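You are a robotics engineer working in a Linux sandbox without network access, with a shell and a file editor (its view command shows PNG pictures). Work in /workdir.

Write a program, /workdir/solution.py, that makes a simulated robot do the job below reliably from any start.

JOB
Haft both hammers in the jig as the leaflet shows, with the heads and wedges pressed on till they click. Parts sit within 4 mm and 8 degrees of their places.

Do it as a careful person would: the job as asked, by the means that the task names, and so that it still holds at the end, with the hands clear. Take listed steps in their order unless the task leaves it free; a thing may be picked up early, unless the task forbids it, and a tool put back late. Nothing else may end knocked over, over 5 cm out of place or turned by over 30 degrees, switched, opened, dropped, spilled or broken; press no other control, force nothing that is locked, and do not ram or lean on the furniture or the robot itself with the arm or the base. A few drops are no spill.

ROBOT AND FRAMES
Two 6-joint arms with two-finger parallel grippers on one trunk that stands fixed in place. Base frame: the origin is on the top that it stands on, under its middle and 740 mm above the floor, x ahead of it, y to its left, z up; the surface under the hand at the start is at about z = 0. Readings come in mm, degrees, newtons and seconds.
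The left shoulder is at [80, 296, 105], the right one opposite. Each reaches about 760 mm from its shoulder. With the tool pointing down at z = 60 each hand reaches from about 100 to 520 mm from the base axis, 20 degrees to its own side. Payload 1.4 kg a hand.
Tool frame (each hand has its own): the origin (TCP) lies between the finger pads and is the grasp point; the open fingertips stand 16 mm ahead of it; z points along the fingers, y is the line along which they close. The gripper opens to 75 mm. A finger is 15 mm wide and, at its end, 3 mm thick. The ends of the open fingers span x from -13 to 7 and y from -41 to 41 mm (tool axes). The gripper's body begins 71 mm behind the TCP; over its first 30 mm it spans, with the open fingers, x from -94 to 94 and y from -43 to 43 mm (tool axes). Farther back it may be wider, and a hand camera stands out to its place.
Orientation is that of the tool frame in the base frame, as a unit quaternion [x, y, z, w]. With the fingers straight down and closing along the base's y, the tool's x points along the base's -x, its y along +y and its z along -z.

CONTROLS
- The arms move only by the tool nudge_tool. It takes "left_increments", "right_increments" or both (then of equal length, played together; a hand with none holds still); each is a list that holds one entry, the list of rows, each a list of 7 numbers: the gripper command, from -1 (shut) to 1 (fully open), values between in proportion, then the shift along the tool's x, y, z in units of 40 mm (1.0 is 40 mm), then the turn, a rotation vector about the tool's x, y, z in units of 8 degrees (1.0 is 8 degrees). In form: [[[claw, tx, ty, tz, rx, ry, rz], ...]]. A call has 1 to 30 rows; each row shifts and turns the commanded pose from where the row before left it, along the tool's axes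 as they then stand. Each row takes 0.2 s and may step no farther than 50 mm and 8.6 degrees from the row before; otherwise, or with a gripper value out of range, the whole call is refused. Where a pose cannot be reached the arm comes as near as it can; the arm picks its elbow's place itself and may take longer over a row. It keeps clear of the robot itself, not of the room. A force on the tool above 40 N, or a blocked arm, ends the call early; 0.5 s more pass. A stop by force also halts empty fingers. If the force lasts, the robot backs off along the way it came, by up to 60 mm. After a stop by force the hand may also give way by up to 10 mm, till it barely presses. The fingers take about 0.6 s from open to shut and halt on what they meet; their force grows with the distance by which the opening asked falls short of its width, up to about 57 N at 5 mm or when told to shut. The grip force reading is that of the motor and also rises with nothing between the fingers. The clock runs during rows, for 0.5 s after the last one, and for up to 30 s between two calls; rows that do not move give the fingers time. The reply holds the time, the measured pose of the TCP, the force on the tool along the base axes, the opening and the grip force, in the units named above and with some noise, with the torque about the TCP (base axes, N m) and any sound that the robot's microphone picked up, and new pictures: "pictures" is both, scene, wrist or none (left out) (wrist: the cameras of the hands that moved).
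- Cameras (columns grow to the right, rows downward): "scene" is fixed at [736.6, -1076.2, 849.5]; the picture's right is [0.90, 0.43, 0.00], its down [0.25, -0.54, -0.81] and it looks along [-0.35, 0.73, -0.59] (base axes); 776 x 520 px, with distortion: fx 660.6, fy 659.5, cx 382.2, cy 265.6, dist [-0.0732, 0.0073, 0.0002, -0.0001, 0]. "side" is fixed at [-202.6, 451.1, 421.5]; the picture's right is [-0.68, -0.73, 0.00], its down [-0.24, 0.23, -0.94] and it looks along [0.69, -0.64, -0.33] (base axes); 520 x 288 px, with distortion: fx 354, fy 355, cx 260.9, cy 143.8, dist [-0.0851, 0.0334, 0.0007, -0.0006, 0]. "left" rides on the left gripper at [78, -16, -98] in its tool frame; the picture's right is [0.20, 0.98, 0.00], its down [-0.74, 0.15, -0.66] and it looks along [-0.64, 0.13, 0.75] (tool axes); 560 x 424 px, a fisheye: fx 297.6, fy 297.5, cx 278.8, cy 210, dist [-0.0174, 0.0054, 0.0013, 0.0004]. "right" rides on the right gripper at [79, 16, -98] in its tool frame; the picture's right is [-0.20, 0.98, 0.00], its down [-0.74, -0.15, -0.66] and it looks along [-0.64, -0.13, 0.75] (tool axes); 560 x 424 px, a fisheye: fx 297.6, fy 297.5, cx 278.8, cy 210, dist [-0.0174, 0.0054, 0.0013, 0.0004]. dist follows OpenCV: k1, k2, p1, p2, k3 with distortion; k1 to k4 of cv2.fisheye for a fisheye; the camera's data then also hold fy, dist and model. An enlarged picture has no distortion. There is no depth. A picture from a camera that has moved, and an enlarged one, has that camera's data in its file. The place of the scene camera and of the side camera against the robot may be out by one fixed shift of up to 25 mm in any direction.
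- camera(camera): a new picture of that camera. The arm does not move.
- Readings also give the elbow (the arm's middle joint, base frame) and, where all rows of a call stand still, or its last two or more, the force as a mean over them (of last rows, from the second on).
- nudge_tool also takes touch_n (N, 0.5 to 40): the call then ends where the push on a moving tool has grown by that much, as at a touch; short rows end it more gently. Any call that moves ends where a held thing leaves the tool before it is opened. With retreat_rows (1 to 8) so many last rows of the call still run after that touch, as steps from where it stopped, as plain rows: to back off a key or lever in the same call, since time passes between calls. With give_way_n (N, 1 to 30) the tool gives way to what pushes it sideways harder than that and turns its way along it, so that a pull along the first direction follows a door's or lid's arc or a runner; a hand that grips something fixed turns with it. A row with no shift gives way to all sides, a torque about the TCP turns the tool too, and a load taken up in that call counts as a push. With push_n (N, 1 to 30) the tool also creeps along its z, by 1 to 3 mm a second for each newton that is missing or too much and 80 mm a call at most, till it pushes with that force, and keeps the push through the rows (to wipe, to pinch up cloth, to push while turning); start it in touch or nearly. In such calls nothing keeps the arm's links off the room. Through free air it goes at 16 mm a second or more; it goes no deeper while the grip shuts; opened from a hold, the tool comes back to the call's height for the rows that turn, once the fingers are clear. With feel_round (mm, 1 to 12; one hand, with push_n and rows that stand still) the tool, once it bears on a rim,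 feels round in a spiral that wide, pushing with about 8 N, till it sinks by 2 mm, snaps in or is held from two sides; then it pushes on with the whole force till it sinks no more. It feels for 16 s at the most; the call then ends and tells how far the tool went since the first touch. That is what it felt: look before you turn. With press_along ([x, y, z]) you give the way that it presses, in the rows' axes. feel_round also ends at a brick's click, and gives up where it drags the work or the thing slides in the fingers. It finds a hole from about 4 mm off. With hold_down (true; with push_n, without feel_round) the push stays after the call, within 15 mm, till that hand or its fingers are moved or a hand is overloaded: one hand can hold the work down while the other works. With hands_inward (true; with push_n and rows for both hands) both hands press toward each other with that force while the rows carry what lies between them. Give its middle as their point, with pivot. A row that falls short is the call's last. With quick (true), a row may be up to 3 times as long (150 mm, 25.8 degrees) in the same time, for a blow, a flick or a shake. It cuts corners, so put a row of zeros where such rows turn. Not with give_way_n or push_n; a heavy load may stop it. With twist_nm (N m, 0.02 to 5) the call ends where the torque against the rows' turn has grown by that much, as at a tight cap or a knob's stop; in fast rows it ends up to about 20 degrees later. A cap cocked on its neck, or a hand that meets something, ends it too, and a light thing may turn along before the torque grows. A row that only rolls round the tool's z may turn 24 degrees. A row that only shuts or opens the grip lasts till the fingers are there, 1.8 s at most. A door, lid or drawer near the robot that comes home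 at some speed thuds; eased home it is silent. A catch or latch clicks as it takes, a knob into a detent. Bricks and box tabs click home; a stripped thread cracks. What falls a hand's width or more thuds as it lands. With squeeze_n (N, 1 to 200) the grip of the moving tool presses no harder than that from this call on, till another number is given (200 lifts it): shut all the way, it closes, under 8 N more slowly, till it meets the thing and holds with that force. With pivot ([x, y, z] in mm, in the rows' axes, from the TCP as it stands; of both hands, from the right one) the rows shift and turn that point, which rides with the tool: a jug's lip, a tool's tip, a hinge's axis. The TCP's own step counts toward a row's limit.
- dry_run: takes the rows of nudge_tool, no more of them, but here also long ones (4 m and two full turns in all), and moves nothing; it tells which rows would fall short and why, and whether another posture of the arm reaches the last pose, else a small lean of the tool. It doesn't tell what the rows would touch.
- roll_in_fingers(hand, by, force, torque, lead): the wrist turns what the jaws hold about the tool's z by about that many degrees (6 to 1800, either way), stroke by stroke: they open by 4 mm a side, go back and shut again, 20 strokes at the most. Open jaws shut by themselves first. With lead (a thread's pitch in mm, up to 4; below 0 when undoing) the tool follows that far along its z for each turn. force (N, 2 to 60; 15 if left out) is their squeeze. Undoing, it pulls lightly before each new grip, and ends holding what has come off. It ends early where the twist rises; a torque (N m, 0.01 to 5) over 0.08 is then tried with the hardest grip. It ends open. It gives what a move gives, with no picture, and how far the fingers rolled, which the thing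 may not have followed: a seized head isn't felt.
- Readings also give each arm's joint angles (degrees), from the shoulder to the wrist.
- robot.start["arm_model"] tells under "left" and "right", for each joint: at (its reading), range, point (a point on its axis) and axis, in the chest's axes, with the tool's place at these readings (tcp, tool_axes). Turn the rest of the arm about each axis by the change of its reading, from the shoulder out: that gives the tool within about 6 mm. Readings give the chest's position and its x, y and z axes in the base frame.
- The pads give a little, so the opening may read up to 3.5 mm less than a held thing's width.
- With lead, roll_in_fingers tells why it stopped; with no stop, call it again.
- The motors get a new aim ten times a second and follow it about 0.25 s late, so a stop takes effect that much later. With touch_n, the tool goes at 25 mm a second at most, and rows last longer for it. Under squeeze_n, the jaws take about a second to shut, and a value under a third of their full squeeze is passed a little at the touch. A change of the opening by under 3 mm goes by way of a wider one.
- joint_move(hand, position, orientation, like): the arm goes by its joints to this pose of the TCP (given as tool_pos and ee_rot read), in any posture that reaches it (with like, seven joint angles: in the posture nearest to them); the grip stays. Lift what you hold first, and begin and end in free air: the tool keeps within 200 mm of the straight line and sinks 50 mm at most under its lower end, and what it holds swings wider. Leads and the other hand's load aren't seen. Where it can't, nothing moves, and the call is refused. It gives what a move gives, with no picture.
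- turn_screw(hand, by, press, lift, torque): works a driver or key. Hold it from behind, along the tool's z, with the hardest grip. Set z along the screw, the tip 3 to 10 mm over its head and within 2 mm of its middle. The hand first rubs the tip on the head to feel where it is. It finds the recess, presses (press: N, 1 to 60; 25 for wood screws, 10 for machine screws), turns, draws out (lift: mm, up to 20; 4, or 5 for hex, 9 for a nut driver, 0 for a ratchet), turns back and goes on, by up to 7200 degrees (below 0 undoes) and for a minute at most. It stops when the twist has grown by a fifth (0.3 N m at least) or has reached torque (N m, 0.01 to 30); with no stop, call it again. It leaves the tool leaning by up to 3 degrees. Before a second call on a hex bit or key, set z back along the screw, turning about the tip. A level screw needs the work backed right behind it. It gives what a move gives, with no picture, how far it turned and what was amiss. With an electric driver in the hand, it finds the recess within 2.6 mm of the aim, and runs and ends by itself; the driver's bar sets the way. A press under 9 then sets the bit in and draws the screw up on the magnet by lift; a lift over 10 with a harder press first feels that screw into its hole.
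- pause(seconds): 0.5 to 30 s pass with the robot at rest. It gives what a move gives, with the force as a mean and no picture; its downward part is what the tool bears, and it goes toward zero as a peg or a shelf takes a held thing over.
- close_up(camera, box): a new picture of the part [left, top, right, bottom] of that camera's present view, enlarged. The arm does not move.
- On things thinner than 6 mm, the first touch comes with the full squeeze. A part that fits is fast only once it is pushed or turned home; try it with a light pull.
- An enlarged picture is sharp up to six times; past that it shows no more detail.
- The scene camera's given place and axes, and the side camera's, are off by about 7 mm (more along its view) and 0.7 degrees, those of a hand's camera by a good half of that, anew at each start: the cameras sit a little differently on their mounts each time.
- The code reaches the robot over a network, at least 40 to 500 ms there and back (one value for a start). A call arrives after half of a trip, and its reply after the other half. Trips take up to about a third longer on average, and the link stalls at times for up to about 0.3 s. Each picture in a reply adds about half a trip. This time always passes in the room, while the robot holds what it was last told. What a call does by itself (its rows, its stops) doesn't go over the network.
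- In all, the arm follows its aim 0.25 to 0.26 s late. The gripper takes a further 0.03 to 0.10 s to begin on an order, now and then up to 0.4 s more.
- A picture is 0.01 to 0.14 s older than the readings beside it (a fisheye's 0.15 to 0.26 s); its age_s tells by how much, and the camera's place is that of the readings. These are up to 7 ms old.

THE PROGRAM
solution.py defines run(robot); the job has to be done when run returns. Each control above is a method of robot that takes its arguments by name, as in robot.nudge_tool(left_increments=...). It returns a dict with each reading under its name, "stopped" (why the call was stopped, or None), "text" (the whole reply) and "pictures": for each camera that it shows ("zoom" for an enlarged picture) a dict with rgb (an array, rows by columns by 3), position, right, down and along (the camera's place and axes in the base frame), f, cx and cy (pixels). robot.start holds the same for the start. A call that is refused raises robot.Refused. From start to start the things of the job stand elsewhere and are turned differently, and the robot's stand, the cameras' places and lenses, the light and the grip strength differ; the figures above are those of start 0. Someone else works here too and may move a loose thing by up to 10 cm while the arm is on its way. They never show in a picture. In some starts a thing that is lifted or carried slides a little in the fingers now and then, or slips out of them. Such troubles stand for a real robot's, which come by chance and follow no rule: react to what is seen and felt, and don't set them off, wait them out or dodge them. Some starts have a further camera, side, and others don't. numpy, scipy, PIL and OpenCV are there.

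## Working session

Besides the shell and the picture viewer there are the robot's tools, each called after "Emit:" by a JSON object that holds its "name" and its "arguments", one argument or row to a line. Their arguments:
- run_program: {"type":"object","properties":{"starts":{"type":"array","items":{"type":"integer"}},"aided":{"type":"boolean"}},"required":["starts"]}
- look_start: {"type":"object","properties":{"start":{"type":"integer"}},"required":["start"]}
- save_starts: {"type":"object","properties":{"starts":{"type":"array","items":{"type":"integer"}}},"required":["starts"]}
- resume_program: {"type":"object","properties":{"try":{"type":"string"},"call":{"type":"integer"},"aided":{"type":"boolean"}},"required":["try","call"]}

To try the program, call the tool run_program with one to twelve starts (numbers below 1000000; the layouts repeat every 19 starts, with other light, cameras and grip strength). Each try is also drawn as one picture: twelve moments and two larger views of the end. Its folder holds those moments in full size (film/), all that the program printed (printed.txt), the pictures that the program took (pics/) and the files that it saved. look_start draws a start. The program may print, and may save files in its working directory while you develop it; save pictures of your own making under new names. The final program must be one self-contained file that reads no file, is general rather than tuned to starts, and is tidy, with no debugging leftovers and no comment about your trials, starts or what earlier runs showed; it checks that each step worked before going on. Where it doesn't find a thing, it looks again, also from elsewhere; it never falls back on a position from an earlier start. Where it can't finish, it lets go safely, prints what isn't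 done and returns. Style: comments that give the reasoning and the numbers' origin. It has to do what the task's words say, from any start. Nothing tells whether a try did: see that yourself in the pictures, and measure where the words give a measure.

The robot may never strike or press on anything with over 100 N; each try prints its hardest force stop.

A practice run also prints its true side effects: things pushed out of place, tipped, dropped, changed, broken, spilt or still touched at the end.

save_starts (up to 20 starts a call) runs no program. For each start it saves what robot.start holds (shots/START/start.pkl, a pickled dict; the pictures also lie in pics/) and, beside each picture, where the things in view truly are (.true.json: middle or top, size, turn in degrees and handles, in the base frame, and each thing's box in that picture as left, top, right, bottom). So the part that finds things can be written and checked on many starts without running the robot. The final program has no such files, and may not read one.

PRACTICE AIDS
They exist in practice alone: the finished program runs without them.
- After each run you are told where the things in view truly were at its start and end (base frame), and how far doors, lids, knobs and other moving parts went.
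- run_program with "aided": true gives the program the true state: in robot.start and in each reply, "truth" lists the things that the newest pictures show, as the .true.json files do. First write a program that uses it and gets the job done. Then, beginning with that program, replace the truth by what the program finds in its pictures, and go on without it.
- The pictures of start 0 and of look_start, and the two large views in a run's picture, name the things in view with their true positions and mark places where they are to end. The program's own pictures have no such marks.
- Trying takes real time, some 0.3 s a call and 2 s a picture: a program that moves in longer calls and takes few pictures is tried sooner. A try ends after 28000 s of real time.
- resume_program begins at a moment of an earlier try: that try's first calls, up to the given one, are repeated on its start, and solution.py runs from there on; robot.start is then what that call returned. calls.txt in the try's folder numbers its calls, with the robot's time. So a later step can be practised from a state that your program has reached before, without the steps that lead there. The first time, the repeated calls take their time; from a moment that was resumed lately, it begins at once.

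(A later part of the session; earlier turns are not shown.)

```bash
cd /workdir && cat src/50_arm.py src/60_bench.py
```

```text
# ---------------------------------------------------------------------------
# Moving an arm
# ---------------------------------------------------------------------------

class Trouble(Exception):
    """A step did not go as planned."""


class Arm(Kinematics):
    """An arm with soft, sticky joints. Poses here are true ones, as far as the joints'
    errors are known; joint angles are as the motors read them."""

    # From pressing on the table: each joint is a spring (N m per degree) between its
    # command and its reading, and it moves only when they differ by STICK degrees.
    SPRINGS = np.radians([80, 80, 80, 10, 10, 10])
    STICK = 0.42
    # From views of the jig in many postures: the arm's foot and its readings are off by
    # fixed amounts, and these by a little more that changes from posture to posture.
    FOOT = spread([7, 3.5, 1.5, 0.15, 0.15, 0.1])
    OFFSETS = spread([0.6, 0.6, 0.6, 2, 2, 3])
    PLAY = spread([0.1, 0.12, 0.12, 0.2, 0.2, 0.2])

    def __init__(self, bench, hand):
        super().__init__(hand)
        self.bench, self.hand, self.belief = bench, hand, bench.belief
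        belief = self.belief
        belief.set((hand, "foot"), pose(self.foot), self.FOOT)
        belief.set((hand, "offsets"), None, self.OFFSETS)
        belief.set((hand, "play"), None, self.PLAY)
        self.q = None
        self.read(bench.robot.start)
        self.command, self.goal = self.forward(self.q), self.q      # the commanded pose; the angles meant by it
        self.lead, self.trim = np.zeros(6), np.zeros(6)
        self.opening, self.held = 75.0, None

    def read(self, reply):
        turned_to = Rotation.from_quat(reply[self.hand + "_ee_rot"]).as_matrix()
        self.is_at(self.inverse(pose(reply[self.hand + "_tool_pos"], turned_to))[0])
        self.width = reply[self.hand + "_gripper_width"]

    def is_at(self, q):
        if self.q is not None:
            self.belief.fade((self.hand, "play"), np.exp(-0.01 - norm(q - self.q) / 40), self.PLAY)
        self.q = q

    def errors(self):
        return self.belief[self.hand, "offsets"] + self.belief[self.hand, "play"]

    def stand(self):
        return self.belief[self.hand, "foot"] @ shift(*-self.foot)

    def tool(self, q=None):
        return self.stand() @ self.forward((self.q if q is None else q) + self.errors())

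    def solve(self, T):
        """The readings at which the tool truly is at T, and the room to their limits."""
        q, room = self.inverse(inv(self.stand()) @ T)
        q = q - self.errors()
        return q, min(room + 2, (q - self.LOW).min(), (self.HIGH - q).min())

    def strain(self, q, force, point):
        """How far the commands must lie beyond the joints for a point of the tool
        to push with a force (base axes)."""
        rates = self.rates(q, apply(self.forward(q), point))[:3]
        return np.degrees(rates).T @ force / 1000 / self.SPRINGS

    def aim(self, q, push=0.0, point=(0, 0, 0)):
        """The joint commands that hold the arm and its load at q while it pushes down."""
        aim = q + self.trim + self.STICK * self.lead + self.strain(q, -push * UP, point)
        if self.held:
            aim = aim + self.strain(q, WEIGHTS[self.held] * UP, apply(self.belief[self.held], SHAPES[self.held].middle))
        return np.clip(aim, self.LOW + 1.5, self.HIGH - 1.5)

    def send(self, aims, pace):
        """Leads the commanded pose through joint commands, by pace mm a row at most."""
        rows, q = [], self.inverse(self.command)[0]
        for aim in aims:
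            for count in itertools.count(1):
                poses = [self.command] + [self.forward(q + (aim - q) * (k + 1) / count) for k in range(count)]
                steps = np.array([gap(A, B) for A, B in zip(poses, poses[1:])])
                if norm(steps[:, :3]).max() <= pace and norm(steps[:, 3:]).max() <= min(8, pace / 2):
                    break
            rows += [[self.opening / 37.5 - 1, *(s / [40, 40, 40, 8, 8, 8]).tolist()] for s in steps]
            q, self.command = aim, poses[-1]
        for first in range(0, len(rows), 30):
            reply = self.bench.call("nudge_tool", **{self.hand + "_increments": [rows[first:first + 30]]})
            self.read(reply)
            if reply["stopped"]:
                self.take_stock()
                raise Trouble(f"the {self.hand} arm was stopped: {reply['stopped']}")

    def take_stock(self):
        """Rows only tell changes. This sets the command outright, to where the arm is."""
        self.goal, self.lead = self.q, np.zeros(6)
        T = self.forward(self.aim(self.q))
        try:
            self.read(self.bench.call("joint_move", hand=self.hand, position=T[:3, 3].tolist(),
                                      orientation=Rotation.from_matrix(T[:3, :3]).as_quat().tolist()))
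        except self.bench.robot.Refused:
            pass
        self.command = T

    def follow(self, path, pace=40.0, push=0.0, point=(0, 0, 0), rest=0):
        """Goes through joint angles. Each command leads its joint by what friction takes."""
        aims = []
        for q in path:
            self.lead = np.clip(self.lead + (q - self.goal) / 0.15, -1, 1)
            self.goal = q
            aims.append(self.aim(q, push, point))
        self.send(aims + aims[-1:] * rest, pace)

    def straight(self, T, pace=15.0, **options):
        """Goes to a pose along a straight line."""
        start = self.tool(self.goal)
        way = gap(start, T)
        count = int(max(norm(way[:3]) / (0.7 * pace), norm(way[3:]) / 5)) + 1
        solved = [self.solve(start @ step(way * (k + 1) / count)) for k in range(count)]
        if min(room for _, room in solved) < 0:
            raise Trouble(f"the {self.hand} arm cannot reach there")
        self.follow([q for q, _ in solved], pace, **options)

    def settle(self, T, point=(0, 0, 0), within=(1, 1, 1.5, 1, 1, 1), tries=6):
        """Brings a point of the tool to its place at the pose T, within so many mm and degrees
        (base axes). A joint lands only within 0.17 degrees of its aim, so of all sets
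        of joints the one is moved that leaves the least error, this scatter included."""
        for attempt in range(tries + 1):
            now = self.tool()
            miss = np.r_[apply(T, point) - apply(now, point), rotvec(T @ inv(now))] / within
            if norm(miss[:2]) < 1 and np.abs(miss).max() < 1 or attempt == tries:
                return attempt < tries
            rates, best = self.rates(self.q, apply(self.forward(self.q), point)) / np.c_[list(within)], (np.inf, None)
            for moved in list(itertools.product((0, 1), repeat=6))[1:]:
                dq = np.linalg.lstsq(rates * moved, miss, rcond=None)[0] * moved
                left = norm(miss - rates @ dq) ** 2 + (0.17 * norm(rates.T)) ** 2 @ moved
                best = min(best, (left, dq), key=lambda pair: pair[0])
            self.goal, self.lead = self.q, np.sign(best[1]) * (np.abs(best[1]) > 0.02)
            self.follow([self.q + best[1]], 15)
            self.trim = np.clip(self.trim + 0.6 * np.abs(self.lead) * (self.goal - self.q), -1.2, 1.2)

    def plumb(self, q, point):
        """The turn of one joint that lowers a point of the tool by 1 mm, most nearly
        straight down. While one joint turns, friction keeps the others where they are."""
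        rates = self.rates(q, apply(self.forward(q), point))[:3]
        joint = min((1, 2, 3), key=lambda j: np.hypot(norm(rates[:2, j]), 0.5) / abs(rates[2, j]))
        return -np.eye(6)[joint] / rates[2, joint]

    def grip(self, opening):
        self.opening, self.trim = opening, np.zeros(6)
        self.send([self.inverse(self.command)[0]] * 3, 40)


# ---------------------------------------------------------------------------
# The things on the bench, and keeping clear of them
# ---------------------------------------------------------------------------

def beads(start, end, radius, count):
    return np.c_[np.linspace(start, end, count), np.full(count, radius)]


class Balls:
    """Spheres (x, y, z, radius) that stand for an arm."""

    dark = False

    def __init__(self, balls):
        self.balls = balls

    def hides(self, eye, points, grow=0.0):
        rays, to = points - eye, self.balls[:, :3] - eye
        t = np.clip(rays @ to.T / (norm(rays) ** 2)[:, None], 0, 1)
        return (norm(t[..., None] * rays[:, None] - to) < self.balls[:, 3] + grow).any(1)


def moved(T, balls):
    return np.c_[apply(T, balls[:, :3]), balls[:, 3]]


def far(a, b):
    """About the most that any part of an arm moves between two postures, in mm."""
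    return norm((a - b) * [7, 7, 6, 4.5, 3, 2.5])


def apart(a, b):
    return (norm(a[:, None, :3] - b[:, :3]) - a[:, None, 3] - b[:, 3]).min()


# The arm's links at HOME, link by link, from pictures; the base's size is what the
# controller keeps the hand's camera away from.
LINKS = [np.array([[0, 0, 20, 47], [0, 0, 50, 47], [20, 0, 105, 51.0]]),
         beads((20, 0, 160), (20, 0, 369), 38, 6),
         beads((70, 0, 425), (265, 0, 429), 38, 6),
         np.array([[265, 0, 385, 38], [315, 0, 355, 42.0]]),
         np.array([[265, 0, 355, 38.0]])]
POLE = beads((0, 0, 20), (0, 0, 320), 48, 7)


def hand_balls(side, opening):
    """The fingertips, and the rest of the hand with its camera, in the tool's frame."""
    rows = [(14, 5, -5, 2, 3), (7, 5, -11, 2.2, 3), (-1, 4, -17, 2.8, 3), (-11, 3, -24, 3.8, 4),
            (-22, 1, -32, 6, 4), (-35, -1, -43, 9, 4), (-48, -3, -60, 11, 4), (-62, -6, -86, 13.5, 5)]
    fingers = [beads((x0, s * (opening / 2 + r), z), (x1, s * (opening / 2 + r), z), r, n)
               for z, x0, x1, r, n in rows for s in (1, -1)]
    body = [beads((-6, y, -85), (-86, y, -85), 14, 4) for y in (-31, 0, 31)]
    body += [beads((-44, 0, -115), (-44, 0, -140), 32, 2), [[-85, 0, -107, 22]],
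             beads((5, 3 * side, -116), (60, 13 * side, -108), 8, 4), [[80, 16 * side, -100, 20]]]
    return np.vstack(fingers[:8]), np.vstack(fingers[8:] + body)


class Bench:
    """The arms, and the things that have been found."""

    def __init__(self, robot):
        self.robot, self.belief, self.things = robot, Belief(), []
        self.arms = [Arm(self, hand) for hand in ("left", "right")]
        self.racked = {hammer.wedge for hammer in HAMMERS}
        self.listen_for, self.clicked = None, set()

    def call(self, control, **arguments):
        """Calls the robot. A click that it hears is put down to the part being fitted."""
        reply = getattr(self.robot, control)(**arguments)
        if re.search("heard.*(snap|click)", reply["text"]):
            self.clicked.add(self.listen_for)
        return reply

    def put(self, name, value, error):
        self.belief.set(name, value, error)
        if name not in self.things:
            self.things.append(name)

    def place(self, name):
        """A thing's pose. A held thing's unknown is its pose in the hand."""
        for arm in self.arms:
            if arm.held == name:
                return arm.tool() @ self.belief[name]
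        return self.belief[name]

    def place_wedges(self):
        for name in sorted(self.racked):
            self.put(name, lambda: self.place("rack") @ shift(HAMMER_OF[name].slot, 0, RACK_FLOOR),
                     spread([0.4, 0.4, 0.2, 1.5, 1.5, 2]))

    def links(self, arm, q):
        links = arm.stand() @ np.array(arm.links(q + arm.errors()))
        return [moved(L, balls) for L, balls in zip(links, LINKS)], links[5] @ arm.TOOL

    def balls(self, arm, q=None):
        links, tool = self.links(arm, arm.q if q is None else q)
        return np.vstack(links + [moved(tool, b) for b in hand_balls(arm.sign, arm.width)])

    def travel(self, arm, goal, pace=45.0):
        """Goes to joint angles by a clear way: a wide one at a good pace, a narrow one slowly."""
        if far(arm.goal, goal) < 1:
            return
        space = Space(self, arm)
        path = space.route(arm.goal, goal, 22)
        if not path:
            path, pace = space.route(arm.goal, goal, 9), pace / 2
        if not path:
            raise Trouble(f"no clear way for the {arm.hand} arm")
        legs = []
        for a, b in zip(path, path[1:]):        # each leg starts and ends gently, for the wrist's sake
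            count = int(far(a, b) / pace) + 2
            legs += [a + (b - a) * (0.4 * s + 0.6 * np.sin(s * np.pi / 2) ** 2) for s in np.arange(1, count + 1) / count]
        arm.trim = np.zeros(6)
        arm.follow(legs, 48, rest=2)


class Space:
    """How much room one arm has, with the things and the other arm where they are now.
    The fingertips and the load may come as near as they like to the things in touching,
    which may also name the table."""

    def __init__(self, bench, arm, touching=(), opening=None, load=None, without=()):
        self.bench, self.arm, self.touches_table = bench, arm, "table" in touching
        self.tips, self.hand = hand_balls(arm.sign, max(arm.opening, arm.width) if opening is None else opening)
        self.load = np.zeros((0, 4))
        name, T = load or (arm.held, arm.held and bench.belief[arm.held])
        if name:
            low, high = SHAPES[name].corners.min(0), SHAPES[name].corners.max(0)
            half = np.eye(3)[np.argmax(high - low)] * np.max(high - low) / 2
            radius = np.sort(high - low)[1] * 0.6
            ends = (low + high) / 2 + np.outer([-1, 1], half - unit(half) * radius * 0.7)
            self.load = moved(T, beads(*ends, radius, int(2 * norm(half) / radius) + 1))
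        boxes = [(inv(bench.place(other) @ shift(*box.mean(0))), (box[1] - box[0]) / 2, other in touching)
                 for other in bench.things if other not in (name, arm.held, *without) for box in SHAPES[other].boxes]
        self.frames = np.array([box[0] for box in boxes]).reshape(-1, 4, 4)
        self.halves = np.array([box[1] for box in boxes]).reshape(-1, 1, 3)
        self.touched = np.array([box[2] for box in boxes], bool)
        self.others = np.vstack([POLE] + [bench.balls(other) for other in bench.arms if other is not arm])
        self.from_jig = inv(bench.place("jig")) if "jig" in bench.things else None

    def clearance(self, q):
        links, tool = self.bench.links(self.arm, q)
        near, hand = moved(tool, np.vstack([self.tips, self.load])), moved(tool, self.hand)
        balls = np.vstack([near, hand, *links[2:], links[1][2:]])
        local = balls[:, :3] @ self.frames[:, :3, :3].transpose(0, 2, 1) + self.frames[:, None, :3, 3]
        gaps = norm(np.maximum(np.abs(local) - self.halves, 0)) - balls[:, 3]
        gaps[self.touched, :len(near)] = np.inf
        room = [gaps.min(initial=np.inf), (balls[:, 2] - balls[:, 3])[len(near) * self.touches_table:].min(),
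                apart(balls[len(self.tips) - 4:], self.others) - 15,
                2 * apart(np.vstack([near[len(self.tips) - 4:], hand]), np.vstack([*links[:2], links[2][:4]])) - 6]
        if self.from_jig is not None:
            # The leaflet leans on the wall behind the jig: its foot is 155 mm from the
            # jig's middle, it slopes back by 35 degrees, and the wall is at 345 mm.
            _, y, z = apply(self.from_jig, balls[:, :3]).T
            behind = np.minimum((155 - y) * 0.82 + z * 0.57, 345 - y) - balls[:, 3]
            room.append(behind[len(near) * self.touches_table:].min())
        return min(room)

    def slack(self, poses, gap_needed=5.0, push=0.0):
        """What the worst of some tool poses has to spare, in mm or in degrees of a joint.
        In the first one the joints' commands must also leave room for a push."""
        arm, solved = self.arm, [self.arm.solve(T) for T in poses]
        pushing = solved[0][0] + arm.strain(solved[0][0], -push * UP, (0, 0, 10))
        least = min(*[room - 4 for _, room in solved], *(pushing - arm.LOW - 2), *(arm.HIGH - 2 - pushing))
        return least if least < 0 else min(least, *[self.clearance(q) - gap_needed for q, _ in solved])

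    def route(self, start, goal, margin):
        """Postures that lead from start to goal with a margin to everything, which may shrink
        toward an end that has less. Two trees grow from the ends toward postures drawn at
        random and toward each other; the way on which they meet is then pulled straight."""
        arm, random = self.arm, np.random.default_rng(0)
        ends = [(q, self.clearance(q)) for q in (start, goal)]

        def reach(a, b):      # the clear part of the line from a to b
            line = list(np.linspace(a, b, int(far(a, b) / 15) + 2))
            return list(itertools.takewhile(lambda q: self.clearance(q) >= min(
                margin, *[room - 2 + margin / 150 * far(q, end) for end, room in ends]), line[1:])), len(line) - 1

        def grow(tree, q):
            way = min(tree, key=lambda way: far(way[-1], q))
            steps, needed = reach(way[-1], q)
            tree.extend(way + [steps[k]] for k in range(len(steps) - 1, 0, -5))
            return way + steps[-1:], len(steps) == needed

        def straightened(path):
            line = [q for a, b in zip(path, path[1:]) for q in np.linspace(a, b, int(far(a, b) / 80) + 2)[1:]]
            out = path[:1]
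            while line:
                last = next((k for k in range(len(line) - 1, 0, -1) if grow([[out[-1]]], line[k])[1]), 0)
                out, line = out + [line[last]], line[last + 1:]
            return out

        trees, paths = [[[start]], [[goal]]], []
        if grow(trees[0], goal)[1]:
            return [start, goal]
        for k in range(300):
            q = start + (goal - start) * random.uniform(-0.1, 1.1) + random.standard_normal(6) * random.uniform(5, 35)
            q = np.clip(q, arm.LOW + [6, 6, 20, 6, 12, 6], arm.HIGH - [6, 6, 6, 6, 12, 6])
            if np.abs(arm.inverse(arm.forward(q))[0] - q).max() > 1:      # the robot would take another posture
                continue
            first, _ = grow(trees[k % 2], q)
            second, met = grow(trees[1 - k % 2], first[-1])
            if met:
                paths.append(straightened(straightened(first + second[-2::-1])[::-1])[::1 if k % 2 else -1])
            if len(paths) == 3 or paths and k > 60:
                return min(paths, key=lambda way: sum(map(far, way, way[1:])) + 100 * len(way))
        return None
```

```bash
cd /workdir && cat src/70_sight.py
```

```text
# ---------------------------------------------------------------------------
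# Looking
# ---------------------------------------------------------------------------

LEVEL = turn(y=90)      # a level tool that points along x, with its camera below


def on_floor(solid, T):
    """A solid, turned by T, that touches the table with its middle over the origin."""
    return shift(z=-apply(T, solid.corners - solid.middle)[:, 2].min()) @ T @ shift(*-solid.middle)


def lying_poses(name):
    """The ways a thing can lie on the table with its middle at the origin and its length along x."""
    turns = [turn(z=-90) @ turn(x=-90)] if "shaft" in name else [turn(), turn(x=-90)] if "head" in name else [turn()]
    return [on_floor(SHAPES[name], T) for T in turns]


def on_table(name, T, mm, degrees):
    """The error of a pose that may be off along the table and about the upright."""
    frame = shift(*apply(T, SHAPES[name].middle))
    return spread([mm, mm, 0.4, 0.2, 0.2, degrees], inv(frame) @ T)


class Camera:
    """A hand's camera or the scene camera. Its true mounting is one of the unknowns."""

    def __init__(self, bench, name, arm=None):
        self.bench, self.belief, self.name, self.arm = bench, bench.belief, name, arm
        self.view = self.wide = View(bench.robot.start["pictures"][name])
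        self.mat = None
        self.mount = inv(arm.forward(arm.q)) @ self.view.told if arm else self.view.told
        error = [2.5, 2.5, 5.5, 0.4, 0.4, 0.4] if arm else [14, 14, 18, 0.8, 0.8, 0.8]      # the data sheet's
        self.belief.set((name, "mount"), self.mount, spread(error))

    def pose(self):
        mount = self.belief[self.name, "mount"]
        return self.arm.tool() @ mount if self.arm else mount

    def faces(self, point):
        return self.wide.covers(self.wide.project(apply(inv(self.pose()), point)), -40)

    def shoot(self, points=None):
        """Takes a picture, enlarged around some points (base frame) if they are given."""
        size = self.wide.size - 1
        pixels = [0 * size, size] if points is None else self.wide.project(apply(inv(self.pose()), points))
        low, high = np.clip([np.min(pixels, axis=0) - 8, np.max(pixels, axis=0) + 8], 0, size)
        share = max(*(high - low) / size, 1 / 6)
        if share > 0.7:
            picture = self.bench.call("camera", camera=self.name)["pictures"][self.name]
        else:
            middle = np.clip((low + high) / 2, share * size / 2, size - share * size / 2)
            box = np.r_[middle - share * size / 2, middle + share * size / 2].astype(int).tolist()
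            picture = self.bench.call("close_up", camera=self.name, box=box)["pictures"]["zoom"]
        self.view = View(picture, self.mat)
        self.mat = self.view.mat
        if self.arm:
            self.arm.is_at(self.arm.inverse(self.view.told @ inv(self.mount))[0])

    def screens(self, but=()):
        """All that may hide something from this camera, with its pose in the camera's frame."""
        bench, screens = self.bench, []
        for arm in bench.arms:
            tool = arm.tool()
            screens += [(FINGERS[side], tool @ shift(y=side * arm.width / 2), 1.0) for side in FINGERS]
            screens.append((PALM, tool, 2.0))
            if arm is not self.arm:
                balls = bench.balls(arm)
                screens.append((Balls(balls[balls[:, 3] >= 14]), np.eye(4), 0.0))
        screens += [(SHAPES[name], bench.place(name), 0.5) for name in bench.things if name not in but]
        return [(solid, inv(self.pose()) @ T, margin) for solid, T, margin in screens]

    def fit(self, solid, place, error=0.0, screens=()):
        """Fits a solid, expected at place() and with some more error, to the latest picture."""
        def seen():
            return inv(self.pose()) @ place()

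        T, J = self.belief.rates(seen)
        # No fit is better than the shapes are known; that tells most along the line of sight.
        sight = inv(T)[:3, 3] - solid.middle
        floor = spread([0.1] * 3 + [0.1 + 8 / solid.radius] * 3, shift(*-solid.middle))
        floor[:3, :3] += np.outer(sight, sight) * (0.002 + 0.15 / solid.radius) ** 2
        fit = Fit(self.view, solid, T, J @ self.belief.cov @ J.T + error + floor, screens)
        fit.floor = floor
        return fit

    def learn(self, place, fit):
        self.belief.learn(lambda: inv(self.pose()) @ place(), fit, fit.floor)

    def see_fingers(self):
        """The open fingers show where on the hand the camera truly sits."""
        fit = self.fit(OPEN_FINGERS, self.arm.tool, screens=[(PALM, inv(self.pose()) @ self.arm.tool(), 2.0)])
        if fit.share > 0.6:
            self.learn(self.arm.tool, fit)

    def see(self, name, wider=(), least=0.6):
        """Looks for a thing where it is believed to be and, if it fits badly there, with each
        of the wider errors. Returns whether it was found; None if it is out of view."""
        def place():
            return self.bench.place(name)

        screens, best = self.screens([name]), None
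        for error in (0.0, *wider):
            fit = self.fit(SHAPES[name], place, error, screens)
            if best is None or fit.share > best[0].share + 0.05:
                best = fit, error
            if best[0].share > 0.85:
                break
        fit, error = best
        if fit.share < least or fit.found < 20:
            return None if fit.edges.count < 35 else False
        self.belief.loosen(name, error)
        self.learn(place, fit)
        return True

    def choose(self, guesses, mm, degrees, least=0.72):
        """Of some guesses (name, pose on the table), takes the one that fits best, if any does."""
        fits, screens = [], self.screens([name for name, _ in guesses])
        for name, T in guesses:
            fit = self.fit(SHAPES[name], lambda: T, on_table(name, T, mm, degrees), screens)
            fits.append((fit.share * (fit.found >= 40), name, T, fit))
        share, name, T, fit = max(fits, key=lambda entry: entry[0], default=[0] * 4)
        if share < least:
            return None
        self.bench.put(name, T, on_table(name, T, 200, 30))     # the guess came from this picture and tells no more
        self.learn(lambda: self.bench.place(name), fit)
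        return name

    def spots(self, name, most=3):
        """Where on the table a thing may lie, by colour alone: poses at which points inside
        it show its material and points around it do not. The best come first."""
        solid, lying, eye = SHAPES[name], lying_poses(name)[0], self.pose()
        corners = apply(lying, solid.corners[-40:] if name == "jig" else solid.corners)
        half, middle = np.ptp(corners, axis=0) / 2, (corners.min(0) + corners.max(0)) / 2
        like = self.view.likeness(self.view.rgb)[..., STEEL if "head" in name else WOOD]
        grid = np.mgrid[-60:760:7, -620:620:7].reshape(2, -1).T
        centres = np.c_[grid, np.full(len(grid), middle[2])]

        def read(points):
            pixels = self.view.project(apply(inv(eye), points))
            index = np.clip(np.rint(pixels), 0, self.view.size - 1).astype(int)
            return np.where(self.view.covers(pixels), like[index[..., 1], index[..., 0]], 0.4)

        slant = norm(centres[:, :2] - eye[:2, 3]) / (eye[2, 3] - middle[2])
        keep = np.flatnonzero((read(centres) > 0.6) & (slant < 2.6))
        for other, T, margin in self.screens([name]):
            keep = keep[~other.hides(inv(T)[:3, 3], apply(inv(eye @ T), centres[keep]), margin + 3)]
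        if not len(keep):
            return []
        keep = keep[::len(keep) // 1500 + 1]
        centres, blur = centres[keep], half[2] * slant[keep] + 7
        inner = np.array([[x, y, 0] for x in np.linspace(-0.85, 0.85, 7) for y in (-0.4, 0.4)]) * half
        ring = np.array([[x, y, 0] for x in np.linspace(-0.8, 0.8, 5) for y in (-1, 1)] + [[-1, 0, 0], [1, 0, 0]] * 2)
        outer = ring * half + np.trunc(ring) * blur[:, None, None]
        yaws = np.arange(0, 180, 400 / half[0])
        scores = np.array([read(centres[:, None] + apply(turn(z=yaw), inner)).mean(1)
                           - read(centres[:, None] + apply(turn(z=yaw), outer)).mean(1) for yaw in yaws])
        found = []
        while len(found) < most and scores.max() > 0.55:
            yaw, at = np.unravel_index(scores.argmax(), scores.shape)
            found.append(shift(*centres[at, :2]) @ turn(z=yaws[yaw]))
            scores[:, norm(centres - centres[at]) < max(0.7 * half[0], 35)] = 0
        return found

    def find(self, wanted):
        """Searches a new picture for things that lie on the table, and enlarges each likely
        spot to tell which thing it is and which way round. Returns the names found."""
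        self.shoot()
        spots, found = [(name, spot) for name in wanted for spot in self.spots(name)], []
        tried = []
        for name, spot in spots:
            kind = name.split()[-1]
            known = [apply(self.bench.place(other), SHAPES[other].middle) for other in self.bench.things]
            if name in found or any(norm(p - spot[:3, 3])[()] < 40 for p in known + [p for k, p in tried if k == kind]):
                continue
            tried.append((kind, spot[:3, 3]))
            alike = [other for other in SHAPES if other.endswith(kind) and other not in self.bench.things]
            self.shoot(apply(spot @ lying_poses(name)[0], SHAPES[name].corners * 1.15))
            if kind == "shaft":     # against the mat, hickory reads about 0.62 red and ash 0.43
                red = self.tint(apply(spot, np.linspace((-80, 0, 12), (80, 0, 12), 17)))[0]
                alike = [other for other in alike if ("hickory" in other) == (red > 0.53)]
            guesses = [(other, spot @ turn(z=yaw) @ T) for other in alike for T in lying_poses(other)
                       for yaw in ((0,) if kind == "rack" else (0, 180))]
            if kind == "jig":       # its front faces the robot
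                guesses = [(other, T) for other, T in guesses if T[:3, 1] @ T[:3, 3] > 0]
            found.append(self.choose(guesses, 9, 6))
            if found[-1] == "rack":
                self.tell_ends()
        return [name for name in found if name]

    def tint(self, points):
        """The middling tints, against the mat, at some points in the latest picture."""
        return np.median(tints(self.view.colours(self.view.project(apply(inv(self.pose()), points)))), axis=0) - self.mat

    def tell_ends(self):
        """The rack looks the same from both ends, but the wide wedge's top is brass."""
        bench, top = self.bench, np.array([[0, y, RACK_FLOOR + WEDGE_LENGTH] for y in np.linspace(-3, 3, 5)])
        narrow, wide = [self.tint(apply(bench.place("rack") @ shift(hammer.slot), top))[1] for hammer in HAMMERS]
        if narrow > wide:
            bench.put("rack", lambda: bench.place("rack") @ turn(z=180), 0.0)
        bench.place_wedges()

    def aimed(self, target, azimuth, elevation, distance, roll=0.0):
        """The tool pose from which the camera sees a point in the free part of its picture,
        which is 20 degrees from the tool's z toward the fingers."""
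        sight = shift(*target) @ turn(z=azimuth) @ turn(y=elevation) @ LEVEL @ shift(z=-distance)
        return sight @ turn(z=roll) @ turn(y=20) @ shift(*-self.mount[:3, 3])
```

```bash
cd /workdir && cat src/80_job.py
```

```text
# ---------------------------------------------------------------------------
# Finding, taking and laying down
# ---------------------------------------------------------------------------

FORWARD = turn(z=90) @ LEVEL        # a level tool that points along y, closing along x
FOLDED = np.array([20, -40, 110, 78, 90, 0.0])      # hand drawn in and high, looking at the table
GAPE = 22.0     # by how much the jaws open wider than what they are to take
HOVER = 40.0    # from how far off a grasp is begun


def hover(name):
    """A wedge needs less, and there is little room for the hand's camera behind the rack."""
    return 22.0 if "wedge" in name else HOVER


def best_of(options, slack):
    """Of (cost, option) pairs, the best one that is possible: each mm or degree by which
    slack(option) falls short of 10 adds one to its cost."""
    best, least = None, np.inf
    for cost, option in sorted(options, key=lambda pair: pair[0]):
        if cost >= least:
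            break
        spare = slack(option)
        if spare >= 0 and cost + max(10 - spare, 0) < least:
            best, least = option, cost + max(10 - spare, 0)
    return best


def raised(T, by):
    return shift(z=by) @ T


def tip_at(T, tilt=0.0):
    """The tool pose with the fingertips' leading corner at T, the tool pitched about it."""
    return T @ turn(y=tilt) @ shift(6 * np.sign(tilt), 0, -16)


def around(point, size):
    return point + size * np.array(list(itertools.product((-0.7, 0.7), (-0.7, 0.7), (-1, 1))))


def squared(name, T):
    """A thing's pose T in the tool's frame, once the jaws have centred it and turned it true."""
    axis, long = np.argmax(np.abs(T[1, :3])), np.argmax(np.ptp(SHAPES[name].corners, axis=0))
    normal = T[:3, axis] * np.sign(T[1, axis])
    twist = unit(np.cross(normal, (0, 1, 0))) * angle_between(normal, np.array([0, 1.0, 0]))
    x, y, z = apply(T, np.where(np.arange(3) == long, inv(T)[:3, 3], SHAPES[name].middle))
    return shift(x, 0, z) @ turn(*twist) @ shift(-x, -y, -z) @ T


class Hands:
    """One arm works; the other one, the helper, lends its camera."""

    def __init__(self, robot):
        self.bench = bench = Bench(robot)
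        self.belief = bench.belief
        self.cameras = {arm: Camera(bench, arm.hand, arm) for arm in bench.arms}
        self.scene = Camera(bench, "scene")
        self.main = bench.arms[0]
        self.work_with(self.main)
        self.taken_from = None

    def work_with(self, arm):
        self.arm, self.helper = sorted(self.bench.arms, key=lambda other: other is not arm)
        self.eye, self.side_eye = self.cameras[self.arm], self.cameras[self.helper]

    def go(self, arm, T):
        self.bench.travel(arm, arm.solve(T)[0])

    def look_at(self, camera, target, azimuth=0, elevation=50, distance=250, roll=0, past=()):
        """Takes a hand's camera to about such a view of a point, clear of the things named
        in past. The azimuth counts from the line from the arm's foot."""
        arm, space = camera.arm, Space(self.bench, camera.arm)
        azimuth += heading(target - arm.foot)

        def slack(view):
            T = camera.aimed(target, *view)
            for name in past:
                back = inv(self.bench.place(name))
                if SHAPES[name].hides(apply(back @ T, camera.mount[:3, 3]), apply(back, [target]), 14).any():
                    return -1
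            return space.slack([T], 25)

        view = best_of([(abs(a) / 3 + abs(e) / 3 + abs(d) / 12 + abs(r) / 6,
                         (azimuth + a, elevation + e, distance + d, roll + r))
                        for a in (0, -10, 10, -20, 20, -32, 32, -45, 45) for e in (0, -12, 12, -24, 24)
                        for d in (0, -45, 50, 110, 190) for r in (0, -35, 35)], slack)
        if view:
            self.go(arm, camera.aimed(target, *view))
        return bool(view)

    def watch(self, names, point, size, cameras=None):
        """The hands' cameras look closely at the things around a point. Returns those seen.
        What is held may have slid along the pads."""
        seen = set()
        for camera in cameras or (self.eye, self.side_eye):
            if camera.faces(point):
                camera.shoot(around(point, size))
                for name in names:
                    slid = [spread([5, 0.3, 5, 3, 6, 0.7], self.belief[name])] if name == self.arm.held else []
                    if camera.see(name, slid):
                        seen.add(name)
        return seen

    def find_jig(self):
        """Both hands draw back, clear of the leaflet, and look about. The arm nearer to the
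        jig is the main one. Views of the jig from several postures then tell the joints' errors."""
        bench = self.bench
        for arm, camera in self.cameras.items():
            arm.follow([np.r_[arm.q[0], -15, 100, 75, 90, 0], np.r_[arm.q[0], FOLDED[1:]], FOLDED], rest=2)
            camera.shoot()
            camera.see_fingers()
        for swing, arm in itertools.product((20, 50, -10), bench.arms):
            if swing != FOLDED[0]:
                arm.follow([np.r_[swing, FOLDED[1:]]], rest=2)
            if self.cameras[arm].find(["jig"]) or self.scene.find(["jig"]):
                break
        else:
            raise Trouble("the jig was not found")
        middle = apply(bench.place("jig"), (0, 0, 40))
        self.main = min(bench.arms, key=lambda arm: norm(arm.foot - middle))
        self.work_with(self.main)
        views = [(self.eye, view) for view in ((0, 50, 280, 0), (-25, 45, 260, -70), (25, 45, 260, 70), (0, 22, 260, 0))]
        views += [(self.side_eye, view) for view in ((0, 40, 330, 50), (0, 30, 330, -40))]
        for camera, view in views:
            if self.look_at(camera, middle, *view):
                camera.shoot()
                camera.see("jig")

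    def find(self, wanted, first=()):
        """Sweeps the table with one hand's camera and then with the other's, beginning
        with the first points, till the wanted things are found."""
        bench = self.bench
        bench.things = [name for name in bench.things if name not in wanted]
        targets = [*first, *apply(bench.place("jig"), [
            (0, -130, 0), (220, -20, 0), (-220, -20, 0), (330, -60, 0), (-330, -60, 0), (0, -220, 0),
            (-250, -170, 0), (250, -170, 0), (320, 90, 0), (-320, 90, 0), (0, 100, 0)])]
        for camera, elevation in ((self.eye, 55), (self.side_eye, 50), (self.eye, 35)):
            bench.travel(self.helper if camera is self.eye else self.arm, FOLDED)
            for target in targets:
                if self.look_at(camera, target, 0, elevation, 320):
                    camera.find([name for name in wanted if name not in bench.things])
                if set(wanted) <= set(bench.things):
                    return
        raise Trouble(f"not found: {', '.join(name for name in wanted if name not in bench.things)}")

    def room_to_take(self, name, width):
        """A function that tells the slack for a grasp of the thing at some pose."""
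        space = Space(self.bench, self.arm, ["table"] + ["rack"] * ("wedge" in name), width + GAPE, without=[name])
        return lambda T: space.slack([T, raised(T, hover(name))])

    def confirm(self, name):
        """Checks that a thing still is where it was, since someone else works here too."""
        before = self.bench.place(name)
        self.eye.shoot(apply(before, SHAPES[name].corners))
        if not self.eye.see(name, [on_table(name, before, 4, 4)], 0.7):
            raise Trouble(f"the {name} is not where it was")

    def seize(self, name, grasp, width, away=UP):
        """Grips a thing. grasp is the tool's pose in the thing's frame; the hand comes from away."""
        bench, arm = self.bench, self.arm

        def off(by):
            return shift(*by * away) @ bench.place(name) @ grasp

        arm.opening = width + GAPE
        self.go(arm, off(hover(name)))
        for thing in ["rack"] * (name in bench.racked) + [name]:
            self.confirm(thing)
        arm.straight(off(hover(name) - 10))
        arm.straight(off(1), 10)
        arm.settle(off(0), (0, 0, 12), (1.5, 1.5, 1.2, 1.5, 1.5, 1.5), 4)
        if norm(gap(off(0), arm.tool())[:3]) > 5:
            raise Trouble(f"something is in the way of the fingers at the {name}")
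        self.taken_from = bench.place(name)
        in_hand = squared(name, inv(arm.tool()) @ self.taken_from)
        arm.grip(0)
        if not max(width - 5, 1.2) < arm.width < width + 2:     # the pads give by up to 3.5 mm
            arm.grip(width + GAPE)
            raise Trouble(f"the jaws did not close on the {name}")
        arm.held = name
        bench.racked.discard(name)
        # An oval shaft rolls between the pads by up to 10 degrees.
        bench.put(name, in_hand, spread([1.5, 0.2, 1.5, 1.5, 2, 0.7], in_hand) + spread([0] * 5 + [7 * ("shaft" in name)]))

    def take(self, name, grasp, width):
        self.seize(name, grasp, width)
        self.arm.straight(raised(self.arm.tool(self.arm.goal), hover(name)), 10, rest=2)
        self.look_in_hand()

    def look_in_hand(self):
        name = self.arm.held
        self.watch([name], apply(self.bench.place(name), SHAPES[name].middle), SHAPES[name].radius, [self.eye])

    def let_go(self, gape=GAPE):
        arm, name = self.arm, self.arm.held
        self.bench.put(name, lambda: self.bench.place(name), 0.0)
        arm.held, arm.opening = None, min(arm.width + 1.5 + gape, 75)
        arm.follow([arm.q], rest=3)

    def lay_down(self, where, gape=GAPE):
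        """Lets go of the held thing at a pose on the table, or as near as the fingertips allow."""
        arm, name = self.arm, self.arm.held
        self.go(arm, raised(where @ inv(self.belief[name]), HOVER))
        self.look_in_hand()
        T = where @ inv(self.belief[name])
        T = raised(T, max(0, 2 - apply(T, [(x, y * arm.width, 16) for x in (-6, 6) for y in (-0.5, 0.5)])[:, 2].min()))
        arm.straight(raised(T, 4), 10)
        arm.settle(T, apply(self.belief[name], SHAPES[name].middle), (3, 3, 1, 2, 2, 2), 3)
        self.let_go(gape)

    def free_spots(self, near):
        """Poses on the table within easy reach, at a cost that grows with the way from a point."""
        foot, from_jig = self.main.foot, inv(self.bench.place("jig"))
        points = [foot + apply(turn(z=a), (r, 0, 0)) for r in (230, 270, 310, 350, 400) for a in range(-80, 81, 10)]
        return [(norm(p - near) / 60 + abs(norm(p - foot) - 310) / 30, shift(*p) @ turn(z=yaw))
                for p in points if p[0] > 130 and abs(p[1]) < 560 and apply(from_jig, p)[1] < 70
                for yaw in range(0, 360, 30)]

    def move(self, name, grasps, width, then, roll=0.0):
        """Takes a thing by the best of some grasps, with the other arm if the main one can't,
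        and lays it on a free spot where then(its pose) leaves slack. With roll it is set
        on an edge, from which it topples onto its side."""
        bench, solid, lying = self.bench, SHAPES[name], self.bench.place(name)
        release = rest = lying_poses(name)[-1]
        gape, leave = GAPE, np.eye(4)
        if roll:
            release, rest = on_floor(solid, turn(x=-roll)), shift(y=15) @ on_floor(solid, turn(x=-90))
            gape, leave = 1.5, shift(z=-HOVER)
        spots = self.free_spots(lying[:3, 3])

        def plan(grasps):
            to_take = self.room_to_take(name, width)
            for _ in range(6):
                grasp = best_of(grasps, lambda grasp: to_take(lying @ grasp))
                if grasp is None:
                    return None
                grasps = [pair for pair in grasps if norm(gap(pair[1], grasp)[3:]) > 12]
                in_hand = squared(name, inv(grasp))
                space = Space(bench, self.arm, ["table"], width + gape, (name, in_hand))

                def slack(spot):
                    T = spot @ release @ inv(in_hand)
                    room = space.slack([T, T @ leave, raised(T, HOVER)], 8)
                    return room if room < 0 else min(room, then(spot @ rest))

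                spot = best_of(spots, slack)
                if spot is not None:
                    return grasp, spot

        way = plan(grasps)
        if not way:
            self.work_with(self.helper)
            bench.travel(self.helper, FOLDED)
            way = plan(grasps)
        if not way:
            raise Trouble(f"neither arm can move the {name}")
        self.take(name, way[0], width)
        self.lay_down(way[1] @ release, gape)
        self.arm.straight(self.arm.tool() @ leave if roll else raised(self.arm.tool(), HOVER), 6)
        bench.put(name, way[1] @ rest, on_table(name, way[1] @ rest, 4, 4))
        self.work_with(self.main)
        bench.travel(self.helper, FOLDED)

    def slide_rack(self, spots, then=lambda T: 10):
        """Moves the rack, just clear of the table, to the best of some spots that leaves slack."""
        bench, arm, start = self.bench, self.arm, self.bench.place("rack")
        bench.things = [name for name in bench.things if name not in bench.racked]
        to_take = self.room_to_take("rack", 40)

        def slack(option):
            spot, grasp = option
            room = min(then(spot), to_take(start @ grasp), to_take(spot @ grasp))
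            space = room >= 0 and Space(bench, arm, ["table"], 40, ("rack", inv(grasp)))
            way = [between(start @ grasp, spot @ grasp, share) for share in np.linspace(0.2, 1, 9)]
            return min(room, space.slack(way) + 5) if space else room

        option = best_of([(cost + abs(tilt) / 10, (spot, turn(z=yaw) @ tip_at(shift(z=5) @ DOWN, tilt)))
                          for cost, spot in spots for yaw in (0, 180) for tilt in (0, -20, 20)], slack)
        try:
            if option is None:
                raise Trouble("there is no better place for the rack")
            spot, grasp = option
            self.seize("rack", grasp, 40)
            for T in (raised(start, 6), raised(spot, 6), raised(spot, 2)):
                arm.straight(T @ inv(self.belief["rack"]))
            arm.settle(spot @ inv(self.belief["rack"]), (0, 0, 12), (2, 2, 1, 2, 2, 2), 3)
            self.let_go()
            arm.straight(raised(arm.tool(), HOVER))
            bench.put("rack", spot, on_table("rack", spot, 3, 3))
            self.confirm("rack")
        finally:
            bench.place_wedges()
```

```bash
cd /workdir && cat src/90_job.py
```

```text
# ---------------------------------------------------------------------------
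# The job
# ---------------------------------------------------------------------------

class Job(Hands):
    def __init__(self, robot):
        super().__init__(robot)
        self.done, self.rack_was = [], None

    def seat(self, name):
        """The pose at which a part is home. A head takes the jig's direction, as its eye
        lets it turn a little on the tenon."""
        hammer, jig = HAMMER_OF[name], self.bench.place("jig")
        if name == hammer.shaft:
            return jig @ shift(hammer.socket, 0, SOCKET_FLOOR)
        top = self.bench.place(hammer.shaft) @ shift(z=hammer.length)
        if name == hammer.head:
            return pose(apply(top, (0, 0, -hammer.head_height / 2)), jig[:3, :3])
        return top @ shift(z=-SLOT_DEPTH)

    def miss(self, name):
        return gap(self.seat(name), self.bench.place(name))

    def is_in(self, name):
        """Whether a part is at least started into its place."""
        miss = self.miss(name)
        return norm(miss[:2]) < 6 and -STROKES[name] < miss[2] < STROKES[name] - 1

    def leading_point(self, name):
        return np.array([0, 0, SHAPES[name].corners[:, 2].min()])

    def over(self, name, height):
        """The tool pose that holds a part so high above where it first touches."""
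        return raised(self.seat(name), STROKES[name] + height) @ inv(self.belief[name])

    def enter(self, name, beside, size, within, elevation):
        """Starts the held part into its place among the things beside it, to within so many
        mm. The last 2 mm and the first few inside are left to one joint, which the others
        cannot spoil. If it still catches on the rim, places round about are tried."""
        arm, tip = self.arm, self.leading_point(name)

        def mouth():
            return apply(raised(self.seat(name), STROKES[name]), tip)

        def look():
            seen = self.watch([*beside, name], mouth() + 8 * UP, size)
            if beside[0] not in seen:
                raise Trouble(f"the {beside[0]} is not where it was")
            return apply(self.belief[name], tip)

        self.go(arm, self.over(name, 25))
        self.look_at(self.side_eye, mouth(), 0, elevation, 280,
                     past=[other for other in self.bench.things if other not in (name, *beside)])
        for height in (12, 4):
            look()
            arm.straight(self.over(name, height), 10, rest=2)
        for attempt in range(8):
            aside = shift(*1.5 * within * (attempt > 1) * oval(1, 1, 6)[attempt % 6])
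            point = look()
            q = arm.solve(aside @ self.over(name, 0))[0]
            down = arm.plumb(q, point)
            arm.settle(arm.tool(q - 2 * down), point, (within, within, 1.0, 1.5, 1.5, 2), 8)
            arm.follow([arm.goal + down * depth for depth in (2, 4, 6, 8, 9)], 10, rest=1)
            if mouth()[2] - apply(arm.tool(), point)[2] > 3.5:
                return
            arm.goal = arm.q
            arm.follow([arm.q - 4 * down], 10, rest=1)
        arm.straight(self.over(name, 25))
        raise Trouble(f"the {name} did not go in")

    def lower(self, name, stride):
        """Lowers the held part toward its seat and turns it true, each stride from where the
        last one has left it, so that no strain builds up."""
        arm, tip, short = self.arm, self.leading_point(name), np.inf
        while True:
            T = self.seat(name)
            off = apply(self.bench.place(name), tip) - apply(T, tip)
            if short - off[2] < 1 or off[2] < 1.5 and short < np.inf:
                return
            arm.goal, short = arm.q, off[2]
            arm.straight(shift(*off - min(stride, short) * UP) @ T @ inv(self.belief[name]), 6)

    def press(self, name):
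        """Presses the held part down, harder and harder, till it clicks. The last step
        stays well under the 40 N at which the robot stops."""
        arm, q = self.arm, self.arm.q
        arm.goal, arm.lead = q, np.zeros(6)
        for push in (4, 8, 12, 16, 20, 24, 28, 32):
            if name in self.bench.clicked:
                break
            arm.follow([q], 14, push, self.belief[name][:3, 3], rest=1)
        arm.follow([arm.q], 14, rest=2)

    def release(self, name):
        """Lets go of a part in its place and draws the hand back."""
        arm = self.arm
        self.let_go()
        arm.straight(raised(arm.tool(), HOVER) if "wedge" in name else arm.tool() @ shift(z=-HOVER))
        self.bench.put(name, lambda: self.seat(name), spread([0.5, 0.5, 3, 1, 1, 4]))

    def check(self, name, beside, size):
        """Measures how a part sits. Half of the 4 mm and 8 degrees allowed is good enough."""
        top = apply(self.seat(name), (0, 0, SHAPES[name].corners[:, 2].max() - size / 4))
        if name not in self.watch([*beside, name], top, size):
            self.look_at(self.eye, top, 0, 25, 170)
            if name not in self.watch([*beside, name], top, size):
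                raise Trouble(f"the {name} is not seen in its place")
        if name not in self.bench.clicked and "shaft" not in name:
            raise Trouble(f"the {name} has not clicked")
        miss = self.miss(name)
        if norm(miss[:3]) > 2 or norm(miss[3:]) > 4:
            raise Trouble(f"the {name} sits {norm(miss[:3]):.1f} mm and {norm(miss[3:]):.1f} degrees off")

    def stand_shaft(self, name):
        bench, arm, hammer = self.bench, self.arm, HAMMER_OF[name]

        def grasp_at(height, tilt):
            return tip_at(shift(0, hammer.butt[1] / 2 - 3.5, height) @ FORWARD, tilt)

        def see_slot(camera):
            """An oval's outline tells little of how it is turned; the slot in its top tells it well."""
            top = apply(bench.place(name), (0, 0, hammer.length - 8))
            self.look_at(camera, top, 0, 40, 190)
            self.watch([name], top, 25, [camera])

        width, seat, standing = hammer.butt[0] - 1.5, self.seat(name), self.is_in(name)
        if bench.place(name)[2, 1] > 0.5:
            bench.put(name, lambda: bench.place(name) @ turn(z=180), 0.0)
        to_take, at_jig = self.room_to_take(name, width), Space(bench, arm, opening=width + GAPE, without=[name])

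        def slack(grasp):
            return at_jig.slack([seat @ grasp, raised(seat @ grasp, STROKES[name] + 25), seat @ grasp @ shift(z=-HOVER)])

        # A low grasp with the tool nose down lets the hand's camera see the butt.
        grasps = [(abs(tilt - 15) / 4 + abs(height - 85) / 10, grasp_at(height, tilt))
                  for tilt in range(-25, 36, 5) for height in range(85, 165, 10)]
        grasp = best_of(grasps, slack)
        if grasp is None:
            raise Trouble("the jig is out of reach")
        if standing:
            self.seize(name, grasp, width, -(seat @ grasp)[:3, 2])
            see_slot(self.side_eye)
        else:
            direct = best_of(grasps, lambda grasp: min(to_take(bench.place(name) @ grasp), slack(grasp)))
            if direct is None:      # it lies too far out, or the wrong way round
                self.move(name, [(abs(tilt) / 8 + abs(height - 115) / 10, grasp_at(height, tilt) @ turn(z=flip))
                                 for tilt in range(-40, 41, 10) for height in range(55, 170, 20) for flip in (0, 180)],
                          width, lambda T: to_take(T @ grasp))
            self.take(name, grasp if direct is None else direct, width)
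            self.go(arm, self.over(name, 25))
            see_slot(self.side_eye)
            self.enter(name, ["jig"], 45, 0.6, 28)
        self.lower(name, 12)
        self.release(name)
        self.watch([name], apply(seat, (0, 0, 150)), 150)
        self.look_at(self.eye, apply(seat, (0, 0, hammer.length - 8)), 0, 30, 150)
        self.check(name, [], 25)

    def mount_head(self, name):
        """The wrist cannot point down at the height of the shafts' tops, so a head has to come
        in a level hand, held by its eye faces. For that it is first toppled onto its side:
        set down at 57 degrees, it is well past the 45 at which a square block tips over."""
        bench, hammer = self.bench, HAMMER_OF[name]
        height = hammer.head_height
        grasp = tip_at(shift(-27, hammer.head_width / 2 - 3.5) @ turn(x=-90))
        if self.is_in(name):
            self.seize(name, grasp, height, -self.seat(name)[:3, 1])
        else:
            to_take = self.room_to_take(name, height)
            if bench.place(name)[2, 1] > -0.7 or to_take(bench.place(name) @ grasp) < 0:
                on_side = bench.place(name)[2, 1] < -0.7
                grasps = [(abs(pitch) / 6 + abs(roll) / 2, turn(x=90 * on_side) @ turn(z=yaw) @ tip_at(
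                    shift(-4 + pitch / 6, 0, 9.5 - height / 2 + abs(roll) / 6) @ DOWN @ turn(x=roll), pitch))
                          for yaw in (0, 180) for pitch in range(-45, 36, 5) for roll in (0, -8, 8, -16, 16, -24, 24)]
                self.move(name, grasps, height if on_side else hammer.head_width,
                          lambda T: to_take(T @ grasp), 0 if on_side else 57)
            self.take(name, grasp, height)
            self.enter(name, [hammer.shaft], 55, 0.4, -6)
        self.lower(name, 8)
        self.press(name)
        self.release(name)
        self.belief.loosen(hammer.shaft, spread([0.3, 0.3, 0.3, 0.5, 0.5, 3]))
        self.check(name, [hammer.shaft], 70)

    def set_wedge(self, name):
        """A wedge is taken by its flat faces, with the tool already tilted as far as it has to
        be up at the head. Where the rack stands too near the arm's foot for that, it is moved."""
        bench, arm, hammer, seat = self.bench, self.arm, HAMMER_OF[name], self.seat(name)
        at_jig = Space(bench, arm, [hammer.head, hammer.shaft], 4 + GAPE, without=[name])
        grasps = [(abs(tilt + 45) / 4, turn(z=90) @ tip_at(shift(z=WEDGE_LENGTH - 10) @ DOWN, tilt))
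                  for tilt in range(-60, -24, 5)]
        grasps = [(cost, grasp) for cost, grasp in grasps
                  if at_jig.slack([seat @ grasp, raised(seat @ grasp, HOVER)], push=18) > 0]
        if not grasps:
            raise Trouble("the jig is out of reach")
        if self.is_in(name) and not arm.held:
            self.seize(name, min(grasps, key=lambda pair: pair[0])[1], 4)
        elif not arm.held:
            options = [(cost, (turn(z=flip), grasp)) for cost, grasp in grasps for flip in (0, 180)]
            to_take = self.room_to_take(name, 4)
            option = best_of(options, lambda option: to_take(bench.place(name) @ option[0] @ option[1]))
            if option is None:
                rack, free = bench.place("rack"), Space(bench, arm, ["table"], 4 + GAPE, without=["rack", *bench.racked])
                self.rack_was = rack if self.rack_was is None else self.rack_was
                self.slide_rack(
                    [(np.hypot(x, y) / 20 + abs(yaw) / 15, shift(x, y) @ rack @ turn(z=yaw))
                     for x in range(-160, 161, 20) for y in range(-160, 161, 20) for yaw in (0, -20, 20)],
                    lambda T: max(min(free.slack([W, raised(W, hover(name))]) for W in (
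                        T @ shift(other.slot, 0, RACK_FLOOR) @ flip @ grasp for other in HAMMERS))
                        for _, (flip, grasp) in options) - 6)
                return self.set_wedge(name)
            bench.put(name, lambda: bench.place(name) @ option[0], 0.0)
            self.take(name, option[1], 4)
        if not self.is_in(name):
            self.enter(name, [hammer.head, hammer.shaft], 35, 0.7, 25)
        self.lower(name, 6)
        self.press(name)
        self.release(name)
        self.check(name, [hammer.head, hammer.shaft], 40)

    def free_hand(self):
        """After a mishap: leaves what is held in a safe place and gets the hand clear. Only a
        wedge stays in the hand, since it is hard to pick up from the table."""
        bench, arm, name = self.bench, self.arm, self.arm.held
        arm.grip(arm.opening)
        if name and arm.width < 1.2:        # it has slipped out
            self.let_go(45)
            bench.racked -= {name}
        elif name in STROKES and self.is_in(name):
            self.release(name)
        elif name and "wedge" not in name:
            self.lay_down(self.taken_from)
        space = Space(bench, arm)
        if space.clearance(arm.q) < 15:
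            ways = [raised(arm.tool() @ shift(z=-back), up) for back, up in ((0, 30), (30, 0), (20, 20), (0, 0))]
            arm.straight(max(ways[:1 if arm.held else None], key=lambda T: space.slack([T])), 10)
        self.work_with(self.main)

    def recover(self, name):
        """Finds out where a part has got to: into its place, or somewhere on the table."""
        bench = self.bench
        self.free_hand()
        if self.arm.held:
            return
        last, seat = bench.place(name), self.seat(name)
        if norm(last[:2, 3] - seat[:2, 3]) < 30 and last[2, 3] > seat[2, 3] - 15:
            top = apply(seat, (0, 0, SHAPES[name].corners[:, 2].max()))
            bench.put(name, lambda: raised(self.seat(name), 4), spread([0.7, 0.7, 5, 2, 2, 5]))
            self.look_at(self.eye, top, 0, 20, 200)
            if name in self.watch([name], top, 60):
                return
        lost = "rack" if name in bench.racked else name
        bench.things = [other for other in bench.things if other not in bench.racked or lost != "rack"]
        self.find([lost], [last[:3, 3] * [1, 1, 0]])

    def insist(self, step, name):
        for attempt in range(6):
            try:
                if attempt:
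                    self.recover(name)
                self.bench.travel(self.helper, FOLDED)
                self.bench.listen_for = name
                step(name)
                return self.done.append(name)
            except Trouble as trouble:
                print(f"While fitting the {name}: {trouble}.")
        raise Trouble(f"the {name} could not be fitted")

    def do(self):
        """The leaflet's order: both shafts, both heads, both wedges. The hammer farther from
        the helper comes first each time, so that the other does not block its view."""
        bench = self.bench
        self.find_jig()
        self.find(["rack"] + [name for hammer in HAMMERS for name in (hammer.shaft, hammer.head)])
        hammers = sorted(HAMMERS, key=lambda hammer: -norm(self.seat(hammer.shaft)[:3, 3] - self.helper.foot))
        for k, step in enumerate((self.stand_shaft, self.mount_head, self.set_wedge)):
            for hammer in hammers:
                self.insist(step, hammer[k])
        if self.rack_was is not None:
            bench.travel(self.helper, FOLDED)
            self.slide_rack([(0, self.rack_was)])

    def withdraw(self):
        self.free_hand()
        for arm in (self.helper, self.arm):
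            self.bench.travel(arm, FOLDED)


def run(robot):
    job = Job(robot)
    for part in (job.do, job.withdraw):
        try:
            part()
        except Trouble as trouble:
            print(f"Stopped: {trouble}.")
    left = [name for name in STROKES if name not in job.done]
    print(f"Not done: {', '.join(left)}." if left else "Both hammers are hafted.")
```

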